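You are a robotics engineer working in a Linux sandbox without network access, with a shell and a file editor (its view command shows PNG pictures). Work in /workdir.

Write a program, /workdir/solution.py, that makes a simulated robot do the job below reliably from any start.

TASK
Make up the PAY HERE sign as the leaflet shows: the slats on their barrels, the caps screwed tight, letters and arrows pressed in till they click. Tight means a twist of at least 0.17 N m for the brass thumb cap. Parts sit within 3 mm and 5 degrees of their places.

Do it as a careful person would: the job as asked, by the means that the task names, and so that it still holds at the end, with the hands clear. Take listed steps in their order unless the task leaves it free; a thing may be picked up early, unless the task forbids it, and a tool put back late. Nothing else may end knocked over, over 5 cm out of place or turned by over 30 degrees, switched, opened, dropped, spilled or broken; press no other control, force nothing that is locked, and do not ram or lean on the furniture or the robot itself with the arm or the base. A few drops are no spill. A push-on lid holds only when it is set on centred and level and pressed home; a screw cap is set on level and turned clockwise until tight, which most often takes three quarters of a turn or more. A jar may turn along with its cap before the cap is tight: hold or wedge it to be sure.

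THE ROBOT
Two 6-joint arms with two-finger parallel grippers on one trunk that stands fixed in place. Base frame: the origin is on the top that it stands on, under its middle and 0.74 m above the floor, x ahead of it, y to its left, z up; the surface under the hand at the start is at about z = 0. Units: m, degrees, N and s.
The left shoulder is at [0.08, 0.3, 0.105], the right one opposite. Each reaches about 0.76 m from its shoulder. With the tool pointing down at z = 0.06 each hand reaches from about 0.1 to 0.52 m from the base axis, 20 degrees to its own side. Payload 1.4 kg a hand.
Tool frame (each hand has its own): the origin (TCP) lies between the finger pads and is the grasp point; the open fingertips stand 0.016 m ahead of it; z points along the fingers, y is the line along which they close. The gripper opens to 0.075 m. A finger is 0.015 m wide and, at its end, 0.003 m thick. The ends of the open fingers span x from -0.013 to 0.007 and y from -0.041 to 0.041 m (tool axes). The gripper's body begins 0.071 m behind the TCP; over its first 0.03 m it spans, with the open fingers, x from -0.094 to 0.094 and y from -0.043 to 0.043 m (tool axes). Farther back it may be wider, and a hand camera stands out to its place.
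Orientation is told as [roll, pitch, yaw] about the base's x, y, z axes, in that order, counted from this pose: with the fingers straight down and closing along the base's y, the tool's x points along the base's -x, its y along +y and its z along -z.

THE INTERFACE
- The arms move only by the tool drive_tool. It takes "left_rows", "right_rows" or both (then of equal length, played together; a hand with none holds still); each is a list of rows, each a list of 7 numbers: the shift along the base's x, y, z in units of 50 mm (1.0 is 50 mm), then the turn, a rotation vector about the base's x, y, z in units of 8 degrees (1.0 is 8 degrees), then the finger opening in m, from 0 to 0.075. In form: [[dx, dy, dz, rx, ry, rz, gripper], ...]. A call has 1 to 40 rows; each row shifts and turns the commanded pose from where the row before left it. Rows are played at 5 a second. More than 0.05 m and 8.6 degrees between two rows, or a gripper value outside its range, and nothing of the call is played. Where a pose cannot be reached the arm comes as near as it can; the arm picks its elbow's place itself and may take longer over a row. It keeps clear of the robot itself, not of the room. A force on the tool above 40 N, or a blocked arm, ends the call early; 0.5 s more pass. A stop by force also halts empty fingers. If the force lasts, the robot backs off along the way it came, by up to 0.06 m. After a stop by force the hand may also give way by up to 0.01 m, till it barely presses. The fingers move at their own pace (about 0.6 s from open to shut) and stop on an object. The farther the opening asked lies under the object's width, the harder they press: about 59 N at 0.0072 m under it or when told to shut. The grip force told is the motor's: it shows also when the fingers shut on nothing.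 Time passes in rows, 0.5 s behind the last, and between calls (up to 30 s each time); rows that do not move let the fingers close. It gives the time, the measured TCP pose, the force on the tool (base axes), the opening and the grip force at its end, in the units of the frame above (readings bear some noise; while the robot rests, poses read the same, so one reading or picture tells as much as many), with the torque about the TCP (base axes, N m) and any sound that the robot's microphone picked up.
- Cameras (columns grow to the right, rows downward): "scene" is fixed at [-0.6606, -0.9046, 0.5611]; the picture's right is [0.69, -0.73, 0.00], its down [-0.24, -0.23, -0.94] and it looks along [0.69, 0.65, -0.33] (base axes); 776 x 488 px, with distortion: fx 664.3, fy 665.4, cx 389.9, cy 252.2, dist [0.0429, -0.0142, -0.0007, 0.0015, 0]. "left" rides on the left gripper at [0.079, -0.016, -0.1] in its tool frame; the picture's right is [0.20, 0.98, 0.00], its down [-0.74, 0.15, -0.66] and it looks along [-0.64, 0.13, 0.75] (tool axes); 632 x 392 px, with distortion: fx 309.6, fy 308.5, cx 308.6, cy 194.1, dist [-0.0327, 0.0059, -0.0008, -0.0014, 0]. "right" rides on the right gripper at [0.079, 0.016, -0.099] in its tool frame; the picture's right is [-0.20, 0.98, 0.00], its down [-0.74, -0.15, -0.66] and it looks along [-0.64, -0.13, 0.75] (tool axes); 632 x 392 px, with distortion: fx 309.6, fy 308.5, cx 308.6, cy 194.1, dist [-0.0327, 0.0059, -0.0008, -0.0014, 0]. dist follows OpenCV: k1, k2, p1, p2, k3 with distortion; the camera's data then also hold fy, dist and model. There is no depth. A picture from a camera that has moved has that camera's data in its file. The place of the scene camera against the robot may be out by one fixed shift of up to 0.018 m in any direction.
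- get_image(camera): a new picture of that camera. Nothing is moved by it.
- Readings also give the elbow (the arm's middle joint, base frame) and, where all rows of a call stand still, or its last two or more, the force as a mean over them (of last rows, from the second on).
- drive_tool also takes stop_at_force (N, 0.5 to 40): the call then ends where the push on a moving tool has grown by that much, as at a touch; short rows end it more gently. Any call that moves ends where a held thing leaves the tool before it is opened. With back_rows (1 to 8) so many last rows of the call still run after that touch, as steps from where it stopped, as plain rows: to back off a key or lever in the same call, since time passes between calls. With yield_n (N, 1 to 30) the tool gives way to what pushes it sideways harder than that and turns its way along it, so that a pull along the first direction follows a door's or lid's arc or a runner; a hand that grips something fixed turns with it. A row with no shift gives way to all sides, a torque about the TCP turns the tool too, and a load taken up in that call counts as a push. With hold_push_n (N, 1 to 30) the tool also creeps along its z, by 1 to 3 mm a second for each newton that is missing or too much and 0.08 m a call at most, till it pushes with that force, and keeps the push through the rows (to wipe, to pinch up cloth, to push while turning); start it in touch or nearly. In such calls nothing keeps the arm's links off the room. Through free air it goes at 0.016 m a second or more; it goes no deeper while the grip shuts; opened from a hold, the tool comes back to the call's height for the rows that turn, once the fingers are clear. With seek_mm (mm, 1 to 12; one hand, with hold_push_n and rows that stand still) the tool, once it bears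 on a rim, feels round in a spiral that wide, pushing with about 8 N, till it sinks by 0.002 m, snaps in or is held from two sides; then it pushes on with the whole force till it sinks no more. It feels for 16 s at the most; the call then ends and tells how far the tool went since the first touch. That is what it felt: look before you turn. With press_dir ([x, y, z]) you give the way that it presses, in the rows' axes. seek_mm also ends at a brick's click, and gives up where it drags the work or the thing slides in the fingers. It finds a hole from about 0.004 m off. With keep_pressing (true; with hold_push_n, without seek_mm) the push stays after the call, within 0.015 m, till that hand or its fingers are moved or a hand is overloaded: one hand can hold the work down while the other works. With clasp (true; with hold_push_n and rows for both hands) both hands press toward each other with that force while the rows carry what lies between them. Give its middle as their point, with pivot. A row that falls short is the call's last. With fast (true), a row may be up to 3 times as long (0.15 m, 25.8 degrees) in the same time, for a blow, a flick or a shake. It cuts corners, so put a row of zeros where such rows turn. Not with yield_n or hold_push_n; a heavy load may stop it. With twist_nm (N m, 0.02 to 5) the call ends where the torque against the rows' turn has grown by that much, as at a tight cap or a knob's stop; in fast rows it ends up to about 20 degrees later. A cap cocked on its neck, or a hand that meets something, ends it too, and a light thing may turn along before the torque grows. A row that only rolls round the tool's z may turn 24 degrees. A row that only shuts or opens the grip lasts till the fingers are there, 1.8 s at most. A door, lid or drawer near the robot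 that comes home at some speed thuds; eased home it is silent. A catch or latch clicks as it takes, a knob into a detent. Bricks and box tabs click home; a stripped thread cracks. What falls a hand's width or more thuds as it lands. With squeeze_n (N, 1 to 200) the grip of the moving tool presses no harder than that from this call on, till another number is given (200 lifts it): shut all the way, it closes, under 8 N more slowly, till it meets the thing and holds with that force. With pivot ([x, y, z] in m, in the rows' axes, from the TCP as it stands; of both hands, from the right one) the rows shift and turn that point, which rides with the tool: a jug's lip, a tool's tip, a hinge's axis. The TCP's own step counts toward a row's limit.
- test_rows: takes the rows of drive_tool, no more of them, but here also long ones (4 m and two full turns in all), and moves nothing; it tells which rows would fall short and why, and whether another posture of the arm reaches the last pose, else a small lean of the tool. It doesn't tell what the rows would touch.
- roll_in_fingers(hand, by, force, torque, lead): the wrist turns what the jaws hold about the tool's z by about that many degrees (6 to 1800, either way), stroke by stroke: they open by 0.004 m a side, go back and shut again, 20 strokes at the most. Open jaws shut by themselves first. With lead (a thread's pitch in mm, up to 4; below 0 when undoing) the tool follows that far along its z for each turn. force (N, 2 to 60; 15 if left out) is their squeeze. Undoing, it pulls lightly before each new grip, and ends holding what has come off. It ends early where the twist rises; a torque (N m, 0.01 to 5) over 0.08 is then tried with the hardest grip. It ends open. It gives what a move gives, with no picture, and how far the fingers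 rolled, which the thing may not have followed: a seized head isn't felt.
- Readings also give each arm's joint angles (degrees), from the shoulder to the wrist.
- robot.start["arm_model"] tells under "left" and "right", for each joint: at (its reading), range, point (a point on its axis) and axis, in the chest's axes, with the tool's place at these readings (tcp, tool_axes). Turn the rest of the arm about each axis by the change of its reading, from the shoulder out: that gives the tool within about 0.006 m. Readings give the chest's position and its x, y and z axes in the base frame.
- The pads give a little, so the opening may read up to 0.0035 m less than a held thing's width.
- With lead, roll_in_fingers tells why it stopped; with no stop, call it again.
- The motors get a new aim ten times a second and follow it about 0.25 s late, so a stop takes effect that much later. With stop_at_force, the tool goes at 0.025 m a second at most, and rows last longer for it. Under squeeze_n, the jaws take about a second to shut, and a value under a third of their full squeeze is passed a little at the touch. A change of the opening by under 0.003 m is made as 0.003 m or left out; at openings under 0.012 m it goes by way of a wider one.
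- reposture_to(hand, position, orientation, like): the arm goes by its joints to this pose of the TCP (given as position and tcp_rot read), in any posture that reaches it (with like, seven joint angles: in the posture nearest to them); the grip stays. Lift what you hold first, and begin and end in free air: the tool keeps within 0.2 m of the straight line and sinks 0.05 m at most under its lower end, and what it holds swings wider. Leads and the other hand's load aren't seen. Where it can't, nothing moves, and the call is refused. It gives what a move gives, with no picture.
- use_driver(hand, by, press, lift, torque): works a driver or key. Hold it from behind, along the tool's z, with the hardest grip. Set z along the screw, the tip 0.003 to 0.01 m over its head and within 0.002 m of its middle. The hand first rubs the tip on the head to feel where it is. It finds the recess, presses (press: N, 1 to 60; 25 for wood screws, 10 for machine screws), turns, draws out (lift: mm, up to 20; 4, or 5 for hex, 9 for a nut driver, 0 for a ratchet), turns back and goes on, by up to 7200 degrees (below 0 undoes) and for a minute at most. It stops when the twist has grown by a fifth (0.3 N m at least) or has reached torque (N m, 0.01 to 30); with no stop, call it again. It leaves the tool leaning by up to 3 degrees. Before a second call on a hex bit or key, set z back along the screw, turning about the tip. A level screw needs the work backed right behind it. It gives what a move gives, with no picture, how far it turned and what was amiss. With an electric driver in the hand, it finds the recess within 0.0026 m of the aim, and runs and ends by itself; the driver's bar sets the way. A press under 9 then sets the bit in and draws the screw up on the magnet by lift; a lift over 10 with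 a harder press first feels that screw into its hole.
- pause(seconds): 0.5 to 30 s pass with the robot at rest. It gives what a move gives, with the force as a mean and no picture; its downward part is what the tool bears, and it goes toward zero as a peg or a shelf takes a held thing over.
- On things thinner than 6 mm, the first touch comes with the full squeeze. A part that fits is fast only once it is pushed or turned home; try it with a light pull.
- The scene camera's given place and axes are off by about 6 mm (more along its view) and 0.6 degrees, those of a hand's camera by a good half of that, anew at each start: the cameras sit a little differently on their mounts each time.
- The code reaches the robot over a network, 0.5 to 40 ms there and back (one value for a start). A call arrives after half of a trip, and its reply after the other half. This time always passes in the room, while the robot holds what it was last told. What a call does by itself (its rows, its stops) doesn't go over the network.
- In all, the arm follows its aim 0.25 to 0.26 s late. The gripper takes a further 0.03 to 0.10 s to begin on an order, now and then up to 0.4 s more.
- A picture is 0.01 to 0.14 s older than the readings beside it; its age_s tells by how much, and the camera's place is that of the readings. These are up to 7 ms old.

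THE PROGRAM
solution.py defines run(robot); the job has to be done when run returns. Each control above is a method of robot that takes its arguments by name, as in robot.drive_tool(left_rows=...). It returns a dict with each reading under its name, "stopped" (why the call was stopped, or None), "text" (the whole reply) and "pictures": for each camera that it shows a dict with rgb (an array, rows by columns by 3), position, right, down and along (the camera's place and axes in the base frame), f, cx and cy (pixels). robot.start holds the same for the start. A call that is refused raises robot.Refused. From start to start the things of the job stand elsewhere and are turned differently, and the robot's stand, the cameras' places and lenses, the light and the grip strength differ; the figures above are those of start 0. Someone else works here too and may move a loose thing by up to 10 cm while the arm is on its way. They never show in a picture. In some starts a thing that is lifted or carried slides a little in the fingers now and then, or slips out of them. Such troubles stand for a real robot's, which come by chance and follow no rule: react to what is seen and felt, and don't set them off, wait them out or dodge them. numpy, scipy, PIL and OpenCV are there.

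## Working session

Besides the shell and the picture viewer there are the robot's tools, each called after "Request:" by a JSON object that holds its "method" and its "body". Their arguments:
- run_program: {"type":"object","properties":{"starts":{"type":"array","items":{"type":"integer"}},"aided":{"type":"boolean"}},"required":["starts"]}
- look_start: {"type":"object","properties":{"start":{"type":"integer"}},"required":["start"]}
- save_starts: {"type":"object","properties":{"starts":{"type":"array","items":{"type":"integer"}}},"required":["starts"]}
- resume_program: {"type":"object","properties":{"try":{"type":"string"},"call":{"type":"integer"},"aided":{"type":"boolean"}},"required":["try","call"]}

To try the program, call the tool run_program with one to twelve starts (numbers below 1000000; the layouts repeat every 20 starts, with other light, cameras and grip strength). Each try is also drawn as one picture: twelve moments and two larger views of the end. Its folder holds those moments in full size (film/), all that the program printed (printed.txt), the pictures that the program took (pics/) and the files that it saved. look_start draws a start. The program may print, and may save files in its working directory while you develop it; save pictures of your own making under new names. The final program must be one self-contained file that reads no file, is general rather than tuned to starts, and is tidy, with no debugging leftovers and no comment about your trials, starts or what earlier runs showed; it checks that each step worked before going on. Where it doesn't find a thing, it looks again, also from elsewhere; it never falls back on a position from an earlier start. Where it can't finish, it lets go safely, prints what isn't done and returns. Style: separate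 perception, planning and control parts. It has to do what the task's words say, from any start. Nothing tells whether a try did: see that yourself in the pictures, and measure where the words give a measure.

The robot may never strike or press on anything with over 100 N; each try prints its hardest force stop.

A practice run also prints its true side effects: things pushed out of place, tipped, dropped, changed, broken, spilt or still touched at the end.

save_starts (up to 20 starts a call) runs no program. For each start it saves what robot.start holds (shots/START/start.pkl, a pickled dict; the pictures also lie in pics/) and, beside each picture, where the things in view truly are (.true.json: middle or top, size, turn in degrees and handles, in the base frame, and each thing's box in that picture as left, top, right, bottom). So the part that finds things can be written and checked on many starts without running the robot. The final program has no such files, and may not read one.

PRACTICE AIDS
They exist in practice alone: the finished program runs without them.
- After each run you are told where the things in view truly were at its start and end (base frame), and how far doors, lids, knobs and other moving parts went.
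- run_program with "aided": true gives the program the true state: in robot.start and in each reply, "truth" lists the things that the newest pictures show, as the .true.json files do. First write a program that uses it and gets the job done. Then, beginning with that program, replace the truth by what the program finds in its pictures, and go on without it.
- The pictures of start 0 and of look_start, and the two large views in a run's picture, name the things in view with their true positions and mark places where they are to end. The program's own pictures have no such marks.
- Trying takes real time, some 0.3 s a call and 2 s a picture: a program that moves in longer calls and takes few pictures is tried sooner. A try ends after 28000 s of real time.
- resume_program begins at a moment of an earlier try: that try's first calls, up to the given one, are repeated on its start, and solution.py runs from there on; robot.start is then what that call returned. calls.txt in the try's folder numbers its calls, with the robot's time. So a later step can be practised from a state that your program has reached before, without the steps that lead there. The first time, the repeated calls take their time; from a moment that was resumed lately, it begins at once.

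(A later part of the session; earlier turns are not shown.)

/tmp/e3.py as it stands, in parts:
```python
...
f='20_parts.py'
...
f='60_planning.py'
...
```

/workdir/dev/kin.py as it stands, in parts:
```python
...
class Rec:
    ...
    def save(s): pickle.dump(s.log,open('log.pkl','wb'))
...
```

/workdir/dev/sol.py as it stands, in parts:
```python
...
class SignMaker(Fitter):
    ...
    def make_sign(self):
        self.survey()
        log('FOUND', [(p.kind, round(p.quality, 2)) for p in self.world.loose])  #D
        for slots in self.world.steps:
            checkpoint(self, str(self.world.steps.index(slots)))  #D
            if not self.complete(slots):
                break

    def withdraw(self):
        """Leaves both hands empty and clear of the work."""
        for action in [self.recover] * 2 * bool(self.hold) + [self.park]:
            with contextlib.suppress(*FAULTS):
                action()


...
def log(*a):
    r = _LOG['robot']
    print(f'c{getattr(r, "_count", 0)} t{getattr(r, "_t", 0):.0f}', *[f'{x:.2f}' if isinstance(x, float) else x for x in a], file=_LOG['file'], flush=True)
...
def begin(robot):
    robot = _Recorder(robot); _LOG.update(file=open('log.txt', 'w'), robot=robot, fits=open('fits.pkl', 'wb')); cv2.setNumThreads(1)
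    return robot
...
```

View /workdir/tmp/a.png

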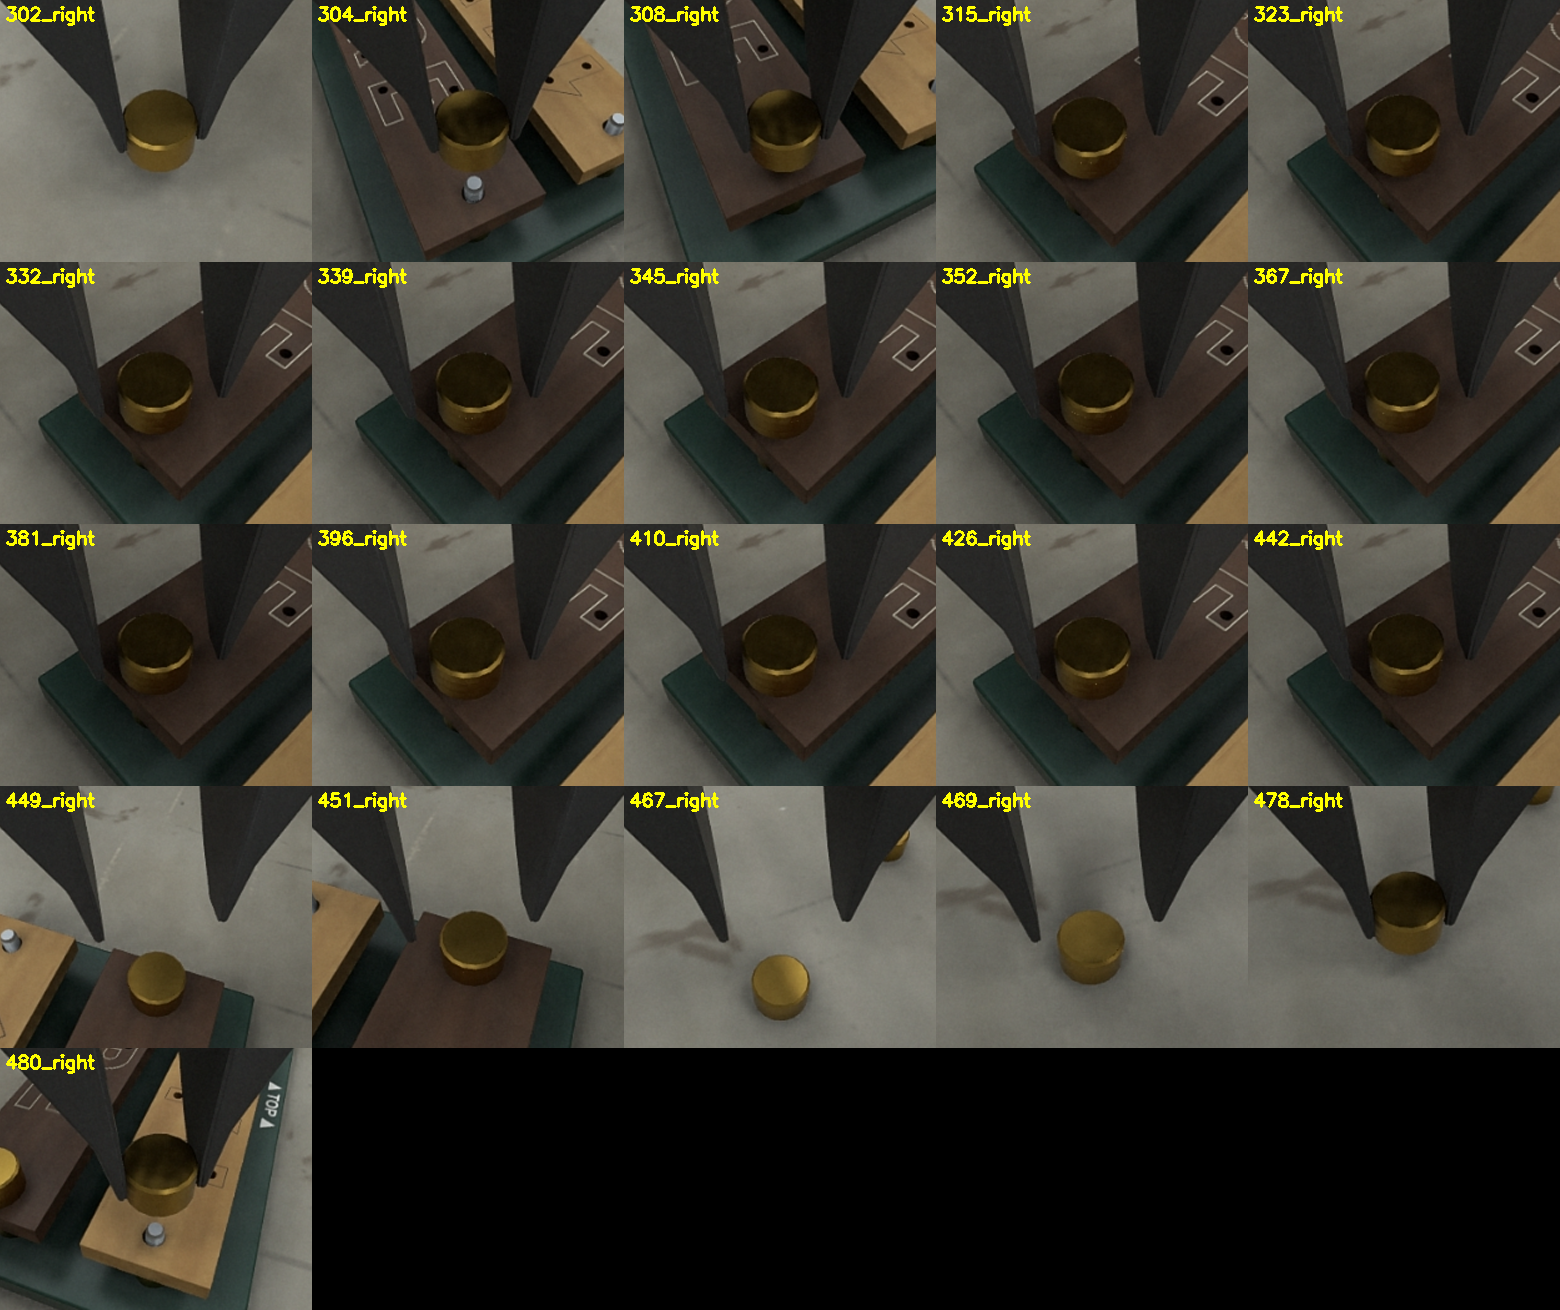

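```bash
cd /workdir; cat > dev/tail_caps.py <<'EOF'


def run(robot):
    robot = begin(robot)
    maker = SignMaker(robot)
    del maker.world.steps[3:]
    maker.make_sign()
    maker.withdraw()
    log('END')
EOF
cat dev/sol.py dev/tail_caps.py > solution.py
```

```text
(no output)
```

Request:
{"method": "run_program", "body": {"starts": [90], "aided": true}}

```text
start 90: the program ran to its end; ended at 1225 s after 739 calls; force stops 0; side effects: none; picture: runs/027_start90/film.png
truly, at the start (base frame, m): brass barrel middle [0.49, -0.213, 0.01], turned 58.0 degrees; brass barrel middle [0.35, -0.338, 0.01], turned 32.0 degrees; brass barrel middle [0.241, -0.533, 0.01], turned 55.0 degrees; brass barrel middle [0.475, -0.344, 0.01], turned -57.0 degrees; oak slat middle [0.387, 0.18, 0.006], turned 1.0 degrees; walnut slat middle [0.38, -0.276, 0.006], turned 0.0 degrees; brass thumb cap middle [0.431, -0.397, 0.007], turned 123.0 degrees; brass thumb cap middle [0.527, -0.336, 0.007], turned 18.0 degrees; brass thumb cap middle [0.278, -0.339, 0.007], turned -106.0 degrees; brass thumb cap middle [0.369, -0.456, 0.007], turned -27.0 degrees; red arrow middle [0.196, 0.461, 0.01], turned -161.0 degrees; p-shaped letter middle [0.501, 0.393, 0.01], turned -65.0 degrees; a-shaped letter middle [0.27, 0.326, 0.014], turned -90.0 degrees; y-shaped letter middle [0.461, 0.089, 0.009], turned 150.0 degrees; red arrow middle [0.153, 0.187, 0.01], turned -34.0 degrees; h-shaped letter middle [0.156, 0.247, 0.01], turned 89.0 degrees
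truly, at the end (base frame, m): oak slat middle [0.353, -0.054, 0.044], turned -90.0 degrees; walnut slat middle [0.277, -0.053, 0.044], turned -90.0 degrees; brass thumb cap middle [0.353, 0.082, 0.057], turned 87.0 degrees; brass thumb cap middle [0.276, -0.19, 0.057], turned 4.0 degrees; brass thumb cap middle [0.277, 0.082, 0.057], turned 32.0 degrees; red arrow middle [0.196, 0.461, 0.01], turned -161.0 degrees; p-shaped letter middle [0.501, 0.393, 0.01], turned -65.0 degrees; y-shaped letter middle [0.461, 0.089, 0.009], turned 150.0 degrees; red arrow middle [0.153, 0.187, 0.01], turned -34.0 degrees; h-shaped letter middle [0.156, 0.247, 0.01], turned 89.0 degrees; e-shaped letter middle [0.42, 0.326, 0.014], turned -90.0 degrees; r-shaped letter middle [0.38, 0.463, 0.01], turned -161.0 degrees; e-shaped letter middle [0.532, 0.26, 0.01], turned -112.0 degrees; letter holder middle [0.345, 0.326, 0.006], turned -90.0 degrees; sign back board middle [0.314, -0.054, 0.029], turned -90.0 degrees
Setback: the part slipped out of the fingers
Setback: the part slipped out of the fingers
```

```bash
cd /workdir; cp tmp/final_025.py solution.py; grep -E 'PLAN|SETBACK|stroke|turned|twist|SAID' runs/027_start90/log.txt | sed -n '/PLAN cap/,$p' | cut -c1-190 | head -120
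```

```text
c262 t349 PLAN cap [ 280.2 -331.7   14.6] slot 9 right cost 0.08 final tilt 0.00 w 25.00 
c281 t374   stroke -183.00 58.00
c282 t381   turned 182.70 height 4.37 [ 0.8 -0.2  4.1  0.1 -0.3] M [ 4. -9.  5.] F [ 0.7 -0.4  1.4]
c288 t401   turned 240.11 height 3.53 [-0.1  0.   2.9 -0.4  0.8] M [  9. -13.   2.] F [ 0.8 -0.2  0.5]
c294 t421   turned 240.39 height 2.70 [ 0.5 -0.7  2.8 -0.6 -0.1] M [ -2. -12.   4.] F [0.4 0.1 0.7]
c300 t440   turned 240.27 height 1.86 [ 0.6 -0.3  1.8 -0.6  0.4] M [  7. -29.   0.] F [-0.1  0.2  1. ]
c306 t460   turned 240.46 height 1.03 [ 0.5 -0.1 -0.1 -0.2  0.1] M [  9. -12.   3.] F [0.9 0.2 0.4]
c312 t480   turned 240.86 height 0.19 [ 0.2  0.2  0.2 -0.5  0.6] M [  0. -23.   3.] F [0.6 0.6 1. ]
c318 t495     SAID stopped in row 12 (right hand): the torque grew by the amount asked; the commanded pose is now the measured one STOP stopped in row 12 (right hand): the torque grew by the
c318 t495   turned 67.36 height 0.00 [ 0.7  0.1 -0.5 -0.  -0.1] M [ -5. -30.  -6.] F [-0.9  0.7  1. ]
c319 t496     twist -13.09 -10.98 [ 0. 23. 17.] F [0.2 0.7 2.8]
c320 t498     twist -17.09 -14.38 [ 0. 16. 22.] F [1.1 0.1 2.4]
c321 t499     twist -21.09 -18.28 [-1. 15. 25.] F [0.  0.1 2.6]
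c322 t500     twist -25.09 -21.98 [ 9. 16. 30.] F [-1.2 -0.1  1.3]
c323 t501     twist -29.09 -25.48 [ 4.  5. 39.] F [-0.8 -0.8  1.1]
c324 t502     twist -33.09 -29.28 [ 4. 11. 43.] F [0.  0.7 2.6]
c327 t505 PLAN cap [ 433.8 -388.9   14.6] slot 7 right cost 0.15 final tilt 0.00 w 25.00 
c348 t527   stroke -128.00 108.00
c349 t532   turned 127.40 height 4.56 [-0.4  0.4  4.1 -0.3 -0.1] M [  1. -30.   2.] F [-0.6 -0.4  0.6]
c355 t552   turned 236.19 height 3.74 [-0.5  0.2  3.2 -0.5  0.5] M [ 2. 22.  1.] F [0.9 1.  0.8]
c361 t571   turned 235.49 height 2.92 [-0.5 -0.   3.7 -0.5 -0.1] M [1. 1. 3.] F [0.3 0.7 0.9]
c366 t590   turned 235.09 height 2.10 [-1.   0.6  2.4 -0.6 -0.4] M [ -5. -14.   4.] F [0.3 0.6 0.1]
c372 t609   turned 235.39 height 1.29 [-1.4  0.5  1.8 -0.3  0.8] M [  5. -27.   1.] F [0.  0.5 2.4]
c379 t630   turned 235.70 height 0.47 [-2.   0.7  0.3 -0.6  0.3] M [  1. -10.   4.] F [ 0.1 -0.9  1.3]
c385 t647     SAID stopped in row 24 (right hand): the torque grew by the amount asked; the commanded pose is now the measured one STOP stopped in row 24 (right hand): the torque grew by the
c385 t647   turned 148.22 height 0.00 [-0.6 -0.3 -0.9  0.  -0.1] M [-5.  2. -8.] F [-0.4  0.1 -0.7]
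c386 t648     twist -43.75 -41.65 [-16.   3.  22.] F [0.7 0.3 2. ]
c387 t649     twist -47.75 -45.15 [ 18. -10.  24.] F [0.6 0.8 2.4]
c388 t650     twist -51.75 -48.74 [ 17. -13.  24.] F [0.6 0.2 2.6]
c389 t652     twist -55.75 -52.35 [ 14. -15.  29.] F [-0.5 -0.7  1.8]
c390 t653     twist -59.75 -56.45 [ 13. -11.  34.] F [ 1.3 -0.3  2.2]
c391 t654     twist -63.75 -60.75 [ 20. -18.  27.] F [0.6 0.1 1.8]
c392 t655     twist -67.75 -65.05 [11. -8. 21.] F [ 0.6 -1.3  2.8]
c393 t656     twist -71.75 -69.55 [ 16. -17.  16.] F [-0.4  0.2  0.4]
c396 t659 PLAN cap [ 373.1 -448.8   14.5] slot 8 right cost 3.48 final tilt 0.00 w 25.00 
c409 t674     SAID stopped in row 4 (right hand): the held thing left the tool; the commanded pose is now the measured one STOP stopped in row 4 (right hand): the held thing left the tool; t
c409 t674 SETBACK the part slipped out of the fingers
c414 t680 PLAN cap [ 374.4 -450.1   14. ] slot 8 right cost 3.48 final tilt 0.00 w 25.00 
c429 t701     SAID stopped in row 5 (right hand): the held thing left the tool; the commanded pose is now the measured one STOP stopped in row 5 (right hand): the held thing left the tool; t
c429 t701 SETBACK the part slipped out of the fingers
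c434 t712 PLAN cap [ 405.5 -392.5   13.9] slot 8 right cost 3.48 final tilt 0.00 w 25.00 
c459 t747   stroke -13.00 48.00
c460 t748   turned 12.68 height 4.96 [-0.5  0.3  3.8  0.1 -0.3] M [-16.  17.   5.] F [-0.5  1.3  1. ]
c468 t759   turned 60.00 height 4.75 [1.3 1.1 5.5 0.1 0.1] M [ 14. -12.   6.] F [0.4 0.8 1. ]
c476 t770   turned 60.49 height 4.54 [ 0.5  0.7  5.4  0.2 -0.1] M [  9. -11.   2.] F [0.4 1.1 1.6]
c482 t779   turned 60.77 height 4.33 [ 0.2  0.5  3.8  0.2 -0.1] M [21. -8.  2.] F [-1.3 -1.1 -0.6]
c490 t789   turned 60.74 height 4.12 [-0.7  0.1  2.   0.4  0.3] M [  6. -10.   6.] F [0.7 1.  0.3]
c497 t798   turned 60.77 height 3.90 [-0.6  0.8  3.3  0.5 -0.2] M [-11.   5.   2.] F [1.2 1.3 2.6]
c503 t807   turned 59.80 height 3.70 [-1.2  0.6  4.   0.1  0.1] M [-2. -7.  3.] F [2.8 3.6 3.9]
c509 t816   turned 60.41 height 3.49 [-1.2  0.9  2.4  0.4  0.4] M [ 20. -23.  -1.] F [ 0.  -0.7  0.8]
c517 t827   turned 60.09 height 3.28 [-0.8  0.9  2.8  0.2 -0.1] M [-8.  0.  2.] F [ 0.4  1.  -0.3]
c525 t837   turned 59.99 height 3.07 [-0.7  0.7  1.8  0.5  0.4] M [  8. -10.   5.] F [ 0.7 -0.2  0.3]
c533 t848   turned 60.22 height 2.86 [-1.2  0.6  3.5  0.1 -0. ] M [-2. -7.  1.] F [2.4 2.  2.6]
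c539 t856   turned 60.20 height 2.65 [-0.9  0.3  0.9  0.3  0.3] M [  8. -11.   5.] F [0.7 1.2 1.1]
c545 t865   turned 60.77 height 2.44 [-1.   0.9  1.8  0.1  0. ] M [-16.   4.   5.] F [0.7 0.8 1.7]
c551 t873   turned 60.06 height 2.23 [-1.9  0.7  1.7  0.4 -0.2] M [  3. -11.   5.] F [0.4 0.3 2.2]
c559 t884   turned 61.03 height 2.02 [-0.9  1.   0.9  0.4  0.1] M [-16.  15.   3.] F [2.1 1.5 1.1]
c567 t894   turned 60.81 height 1.81 [-0.6  1.3  2.   0.1  0. ] M [ 17. -15.   6.] F [-2.9 -6.  -0.3]
c573 t903   turned 60.10 height 1.60 [-0.4  0.3  0.2  0.3 -0.2] M [ 3. -6.  2.] F [0.8 0.7 0.3]
c581 t913   turned 60.41 height 1.39 [-0.3  0.3  2.  -0.1 -0. ] M [  0. -11.  -1.] F [0.9 0.6 2. ]
c586 t921   turned 60.08 height 1.18 [-1.   1.1  0.8  0.1  0.3] M [13. -5.  0.] F [ 0.9 -0.3  1.3]
c594 t931   turned 59.80 height 0.97 [0.  1.4 2.  0.  0.1] M [ 13. -16.   7.] F [2.4 3.4 1.6]
c600 t941   turned 60.09 height 0.77 [ 0.3  0.5 -0.3  0.5 -0.1] M [  7. -11.   5.] F [0.8 0.3 2.8]
c606 t950   turned 60.89 height 0.55 [-0.   0.5 -0.6 -0.1  0. ] M [-4.  6.  0.] F [1.7 1.4 0.4]
c614 t960   turned 60.56 height 0.34 [ 0.1  0.6  1.4 -0.2 -0.3] M [  9. -10.   1.] F [ 1.4 -0.1  1.8]
c622 t970   turned 60.89 height 0.13 [ 0.1  0.8 -0.8  0.1 -0. ] M [-15.  10.   1.] F [1.2 1.3 2.7]
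c628 t979     SAID stopped in row 9 (right hand): the torque grew by the amount asked; the commanded pose is now the measured one STOP stopped in row 9 (right hand): the torque grew by the a
c628 t979   turned 50.47 height 0.00 [ 0.3  1.1 -0.9 -0.1 -0.3] M [-9. 14. -3.] F [-0.4 -0.6 -0.3]
c629 t980     twist -6.37 -4.17 [-8.  2. 20.] F [-0.1 -0.4  0.1]
c630 t982     twist -10.37 -7.48 [12. -9. 24.] F [-1.8 -1.4  1.1]
c631 t983     twist -14.37 -11.99 [ 7. -3. 20.] F [ 1.5 -0.1  1.5]
c632 t984     twist -18.37 -14.58 [ 9. -9. 15.] F [0.3 0.  1.3]
c638 t990     SAID stopped in row 2 (right hand): the torque grew by the amount asked; the commanded pose is now the measured one STOP stopped in row 2 (right hand): the torque grew by the a
c638 t990   turned 1.44 height 0.00 [ 0.6 -1.6 -0.7 -0.8 -0.2] M [-22.  -1.   0.] F [-3.1 -2.3 -1.3]
c639 t992     twist 42.95 45.81 [-1. -7. 27.] F [1.8 0.  1.1]
c640 t993     twist 38.95 41.91 [11. -6. 35.] F [ 0.2 -1.6  0.9]
c641 t994     twist 34.95 37.91 [-25.   2.  36.] F [2.6 1.1 2.1]
c644 t997 PLAN cap [ 529.7 -327.4   14.7] slot 6 right cost 11.17 STAGED tilt 0.00 w 25.00 
c665 t1030 PLAN cap [190.2 -78.4  14.5] slot 6 left cost 0.26 final tilt 0.00 w 25.00 
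c693 t1092   stroke -213.00 23.00
c694 t1099   turned 212.82 height 4.26 [ 0.3  0.2  3.4 -0.8 -0.7] M [-22. -16.   1.] F [-0.6  1.1  0.7]
c701 t1120   turned 235.11 height 3.44 [ 1.3  0.3  2.8 -1.3 -0. ] M [-31. -21.   4.] F [-0.1  0.7  1.1]
c708 t1140   turned 235.66 height 2.63 [ 1.6 -0.3  3.3 -0.6  0.4] M [18. 16.  5.] F [ 1.1 -0.7  2.9]
c714 t1160   turned 235.70 height 1.81 [ 1.2  0.3  2.  -1.1 -0. ] M [-17.  -8.   0.] F [ 0.3 -0.3  0.8]
c719 t1178   turned 235.37 height 0.99 [ 0.7  0.6  1.2 -1.1 -0.3] M [-1. -1.  3.] F [0.5 0.  1.3]
c725 t1199   turned 235.42 height 0.17 [ 1.3 -0.1 -0.2 -1.1 -0.5] M [-32. -25.   3.] F [-0.8  1.5  0.2]
c731 t1213     SAID stopped in row 12 (left hand): the torque grew by the amount asked; the commanded pose is now the measured one STOP stopped in row 12 (left hand): the torque grew by the 
c731 t1213   turned 67.76 height 0.00 [ 0.5 -0.1  0.4 -0.1  0.1] M [31. 15. -7.] F [ 2.2 -0.9  0.3]
c732 t1214     twist -48.58 -46.49 [16. 14. 20.] F [-1.   0.8  1.8]
c733 t1216     twist -52.58 -49.90 [20.  8. 29.] F [-1.4 -0.3  1.8]
c734 t1217     twist -56.58 -53.61 [-3.  8. 36.] F [-0.6  0.7  0.7]
c735 t1218     twist -60.58 -57.43 [15. 15. 34.] F [-0.9 -0.6  1.2]
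```

```bash
cd /workdir; sed -n '394,426p' runs/026_start90/calls.txt | tr '\n' ';'; echo; python3 - <<'EOF'
import glob
pics=sorted((int(f.split('/')[-1].split('_')[0]) for f in glob.glob('/workdir/runs/026_start90/pics/*.png')))[3:]
calls=[int(l.split()[0]) for l in open('/workdir/runs/026_start90/calls.txt') if 'get_image' in l]
print([(p,c) for p,c in zip(pics,calls) if 330<p<480])
EOF
```

```text
394 575.1 s drive_tool;395 576.2 s drive_tool;396 577.3 s drive_tool;397 578.2 s drive_tool;398 580.1 s drive_tool;399 580.1 s get_image;400 581.2 s drive_tool;401 582.1 s drive_tool;402 583.2 s drive_tool;403 584.3 s drive_tool;404 590.9 s drive_tool;405 590.9 s get_image;406 592.3 s drive_tool;407 592.3 s get_image;408 593.3 s drive_tool;409 594.2 s drive_tool;410 595.1 s drive_tool;411 596.4 s drive_tool;412 597.3 s drive_tool;413 598.2 s drive_tool;414 599.2 s drive_tool;415 600.1 s drive_tool;416 601.0 s drive_tool;417 602.1 s drive_tool;418 603.2 s drive_tool;419 604.2 s drive_tool;420 605.5 s drive_tool;421 606.6 s drive_tool;422 612.8 s drive_tool;423 612.8 s get_image;424 614.2 s drive_tool;425 614.2 s get_image;426 615.2 s drive_tool;
[(332, 294), (339, 300), (345, 306), (352, 312), (367, 326), (381, 340), (396, 354), (410, 368), (426, 383), (442, 399), (449, 405), (451, 407), (467, 423), (469, 425), (478, 433)]
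```

```bash
cd /workdir; cat > solution.py <<'EOF'
def run(robot):
    print({k: v for k, v in robot.start.items() if k in ("t", "right_moment", "right_ft_force", "right_width", "right_grasp_force", "right_position")})
    r = robot.pause(seconds=1)
    print(r["right_moment"], r["right_width"])
EOF
```

```text
(no output)
```

Request:
{"method": "resume_program", "body": {"try": "026_start90", "call": 418}}

```text
start 90: the program ran to its end; ended at 605 s after 1 calls; force stops 0; side effects: sg cap3 is still touched; picture: runs/028_start90/film.png
truly, at the start (base frame, m): brass barrel middle [0.49, -0.213, 0.01], turned 58.0 degrees; brass barrel middle [0.35, -0.338, 0.01], turned 32.0 degrees; brass barrel middle [0.241, -0.533, 0.01], turned 55.0 degrees; brass barrel middle [0.475, -0.344, 0.01], turned -57.0 degrees; oak slat middle [0.387, 0.18, 0.006], turned 1.0 degrees; walnut slat middle [0.38, -0.276, 0.006], turned 0.0 degrees; brass thumb cap middle [0.431, -0.397, 0.007], turned 123.0 degrees; brass thumb cap middle [0.527, -0.336, 0.007], turned 18.0 degrees; brass thumb cap middle [0.278, -0.339, 0.007], turned -106.0 degrees; brass thumb cap middle [0.369, -0.456, 0.007], turned -27.0 degrees; red arrow middle [0.196, 0.461, 0.01], turned -161.0 degrees; p-shaped letter middle [0.501, 0.393, 0.01], turned -65.0 degrees; a-shaped letter middle [0.27, 0.326, 0.014], turned -90.0 degrees; y-shaped letter middle [0.461, 0.089, 0.009], turned 150.0 degrees; red arrow middle [0.153, 0.187, 0.01], turned -34.0 degrees; h-shaped letter middle [0.156, 0.247, 0.01], turned 89.0 degrees
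truly, at the end (base frame, m): brass barrel middle [0.353, -0.187, 0.028], turned 52.0 degrees; brass barrel middle [0.276, -0.187, 0.028], turned 33.0 degrees; oak slat middle [0.353, -0.051, 0.044], turned -90.0 degrees; walnut slat middle [0.277, -0.051, 0.044], turned -90.0 degrees; brass thumb cap middle [0.431, -0.397, 0.007], turned 123.0 degrees; brass thumb cap middle [0.527, -0.336, 0.007], turned 18.0 degrees; brass thumb cap middle [0.277, -0.187, 0.057], turned 1.0 degrees; brass thumb cap middle [0.369, -0.456, 0.007], turned -27.0 degrees; red arrow middle [0.196, 0.461, 0.01], turned -161.0 degrees; p-shaped letter middle [0.501, 0.393, 0.01], turned -65.0 degrees; y-shaped letter middle [0.461, 0.089, 0.009], turned 150.0 degrees; red arrow middle [0.153, 0.187, 0.01], turned -34.0 degrees; h-shaped letter middle [0.156, 0.247, 0.01], turned 89.0 degrees; e-shaped letter middle [0.42, 0.326, 0.014], turned -90.0 degrees; r-shaped letter middle [0.38, 0.463, 0.01], turned -161.0 degrees; e-shaped letter middle [0.532, 0.26, 0.01], turned -112.0 degrees
{'t': 603.2, 'right_position': [0.2782, -0.1889, 0.068], 'right_ft_force': [1.6, -1.1, 2.8], 'right_moment': [0.05, -0.17, 0.34], 'right_width': 0.0236, 'right_grasp_force': 51.6}
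[0.11, -0.19, 0.34] 0.0236
```

```bash
cd /workdir; cp tmp/final_025.py solution.py; cmp solution.py runs/026_start99/solution.py && echo "solution.py is the file of the last twenty tries"; python3 - <<'EOF'
import glob
from PIL import Image, ImageDraw
W,H=400,250
out=Image.new('RGB',(W*4,H*5))
for r,(run,s) in enumerate((('025',85),('026',91),('026',93),('026',96),('026',99))):
    pics=sorted(glob.glob(f'runs/{run}_start{s}/pics/*.png'),key=lambda f:int(f.split('/')[-1].split('_')[0]))
    n=[int(f.split('/')[-1].split('_')[0]) for f in pics]
    pokes=[pics[i] for i in range(len(pics)-34,len(pics)-1) if n[i]-n[i-1]>=7 and n[i+1]-n[i]>=7][-3:]+[pics[-1]]
    for k,f in enumerate(pokes):
        im=Image.open(f).resize((W,H),Image.LANCZOS); ImageDraw.Draw(im).text((4,4),f'{s} '+f.split('/')[-1],fill=(255,255,0))
        out.paste(im,(W*k,H*r))
out.save('tmp/a.png')
EOF
```

```text
solution.py is the file of the last twenty tries
```

View /workdir/tmp/a.png

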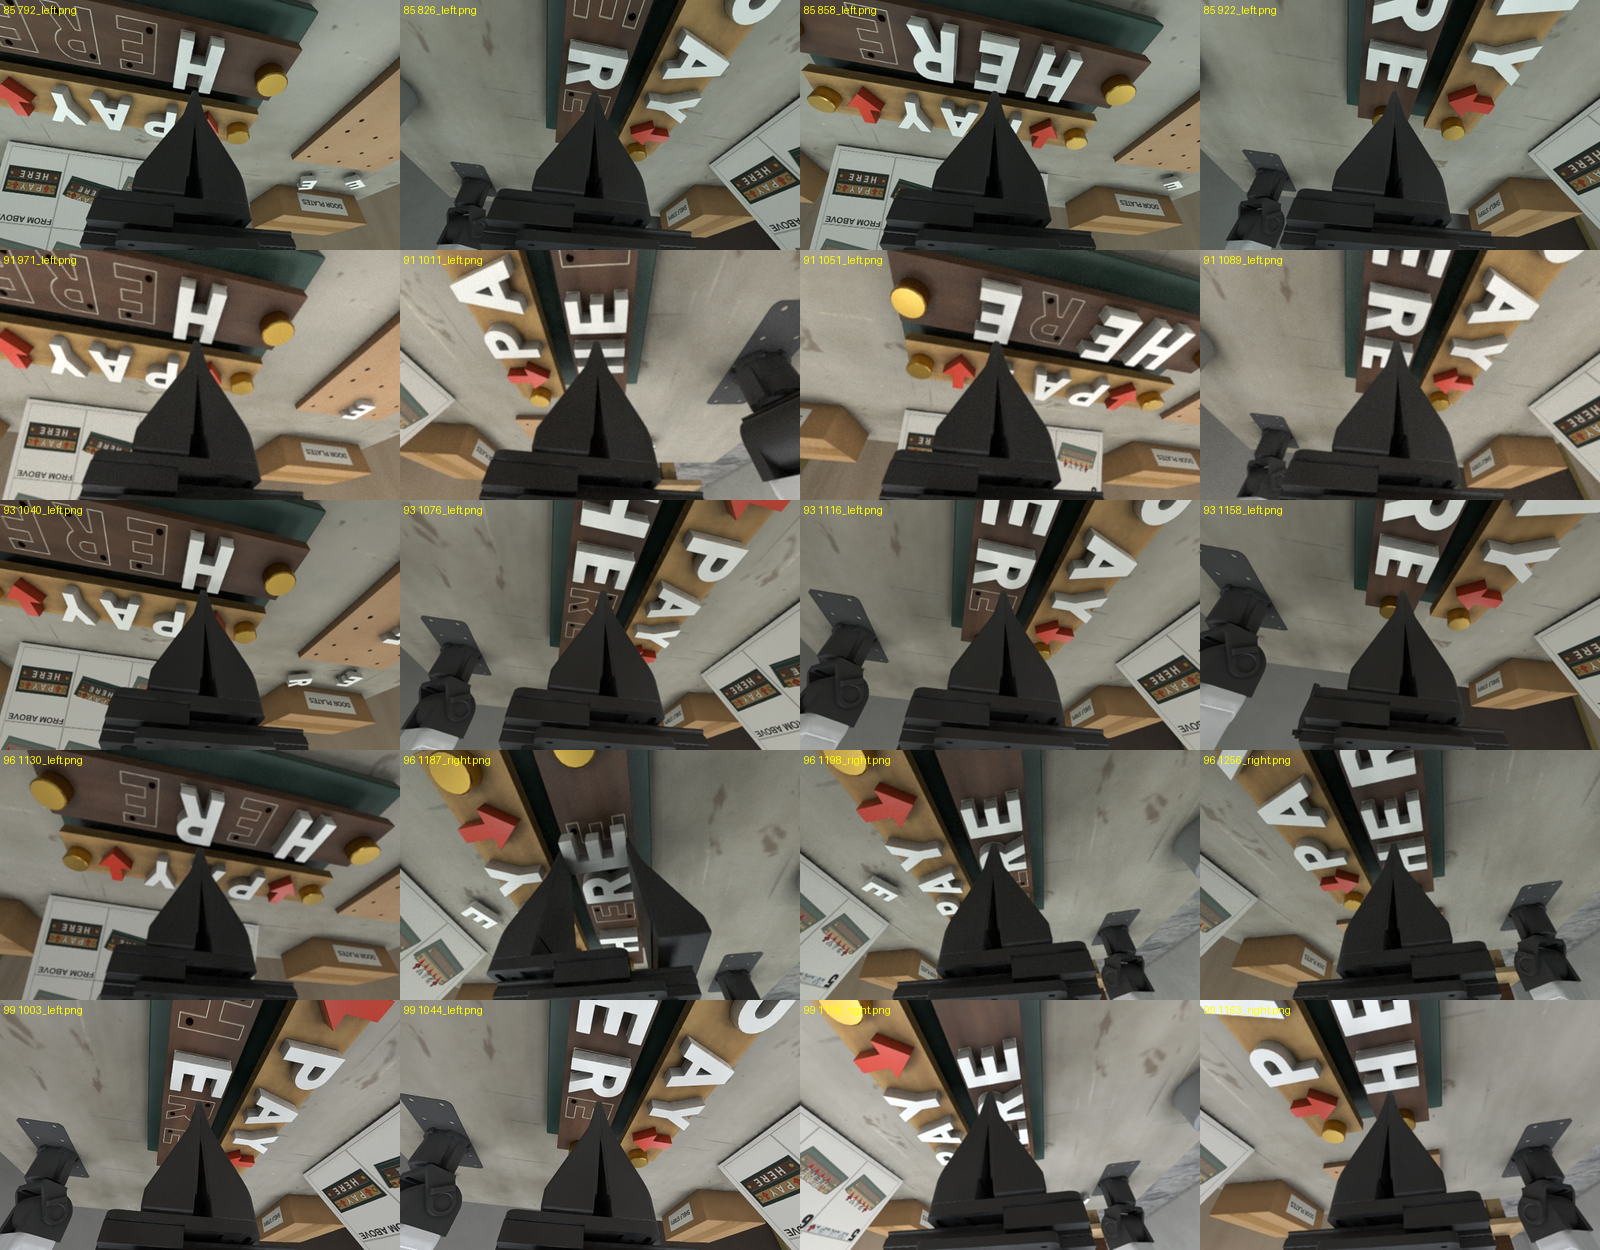

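```bash
cd /workdir; cmp solution.py runs/025_start80/solution.py && cmp solution.py runs/026_start90/solution.py && echo same; head -28 solution.py; grep -nE 'open\(|pickle|truth|imwrite|np\.(load|save)|trial|earlier run|start [0-9]' solution.py; echo "--- setbacks"; cat runs/02[56]_start*/printed.txt | sed -E 's/the (barrel|cap|oak|walnut|arrow|part|[A-Z]) (slipped|is not)/the X \2/' | sort | uniq -c; for p in slipped 'in the way' 'not in the fingers'; do echo "$p: $(grep -l "$p" runs/02[56]_start*/printed.txt | wc -l) tries"; done
```

```text
same
"""Makes up the PAY HERE sign: barrels, slats, caps, and then the letters and arrows.

Perception fits models of the parts to the hand cameras' pictures and learns the arms' errors from them.
Planning chooses hands, grasps, resting places and ways through the air.
Control takes, carries and fits each part, checks the result, and looks at the bench again after a setback.
"""

import contextlib
import copy
import functools
import itertools
from collections import Counter, defaultdict
from dataclasses import dataclass, replace

import cv2
import numpy as np
from scipy.spatial import ConvexHull, cKDTree
from scipy.spatial.transform import Rotation

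# =====================================================================
# Geometry
# =====================================================================

MM = 0.001
DEG = np.pi / 180
DOWN = np.diag([-1.0, 1.0, -1.0])   # tool axes with the fingers straight down


--- setbacks
      5 Setback: something is in the way
      1 Setback: the X is not in its holes
      5 Setback: the X is not in the fingers
     20 Setback: the X is not where it was
     18 Setback: the X slipped out of the fingers
      1 Setback: the cap does not get tight
     20 The sign is made up.
slipped: 12 tries
in the way: 4 tries
not in the fingers: 4 tries
```

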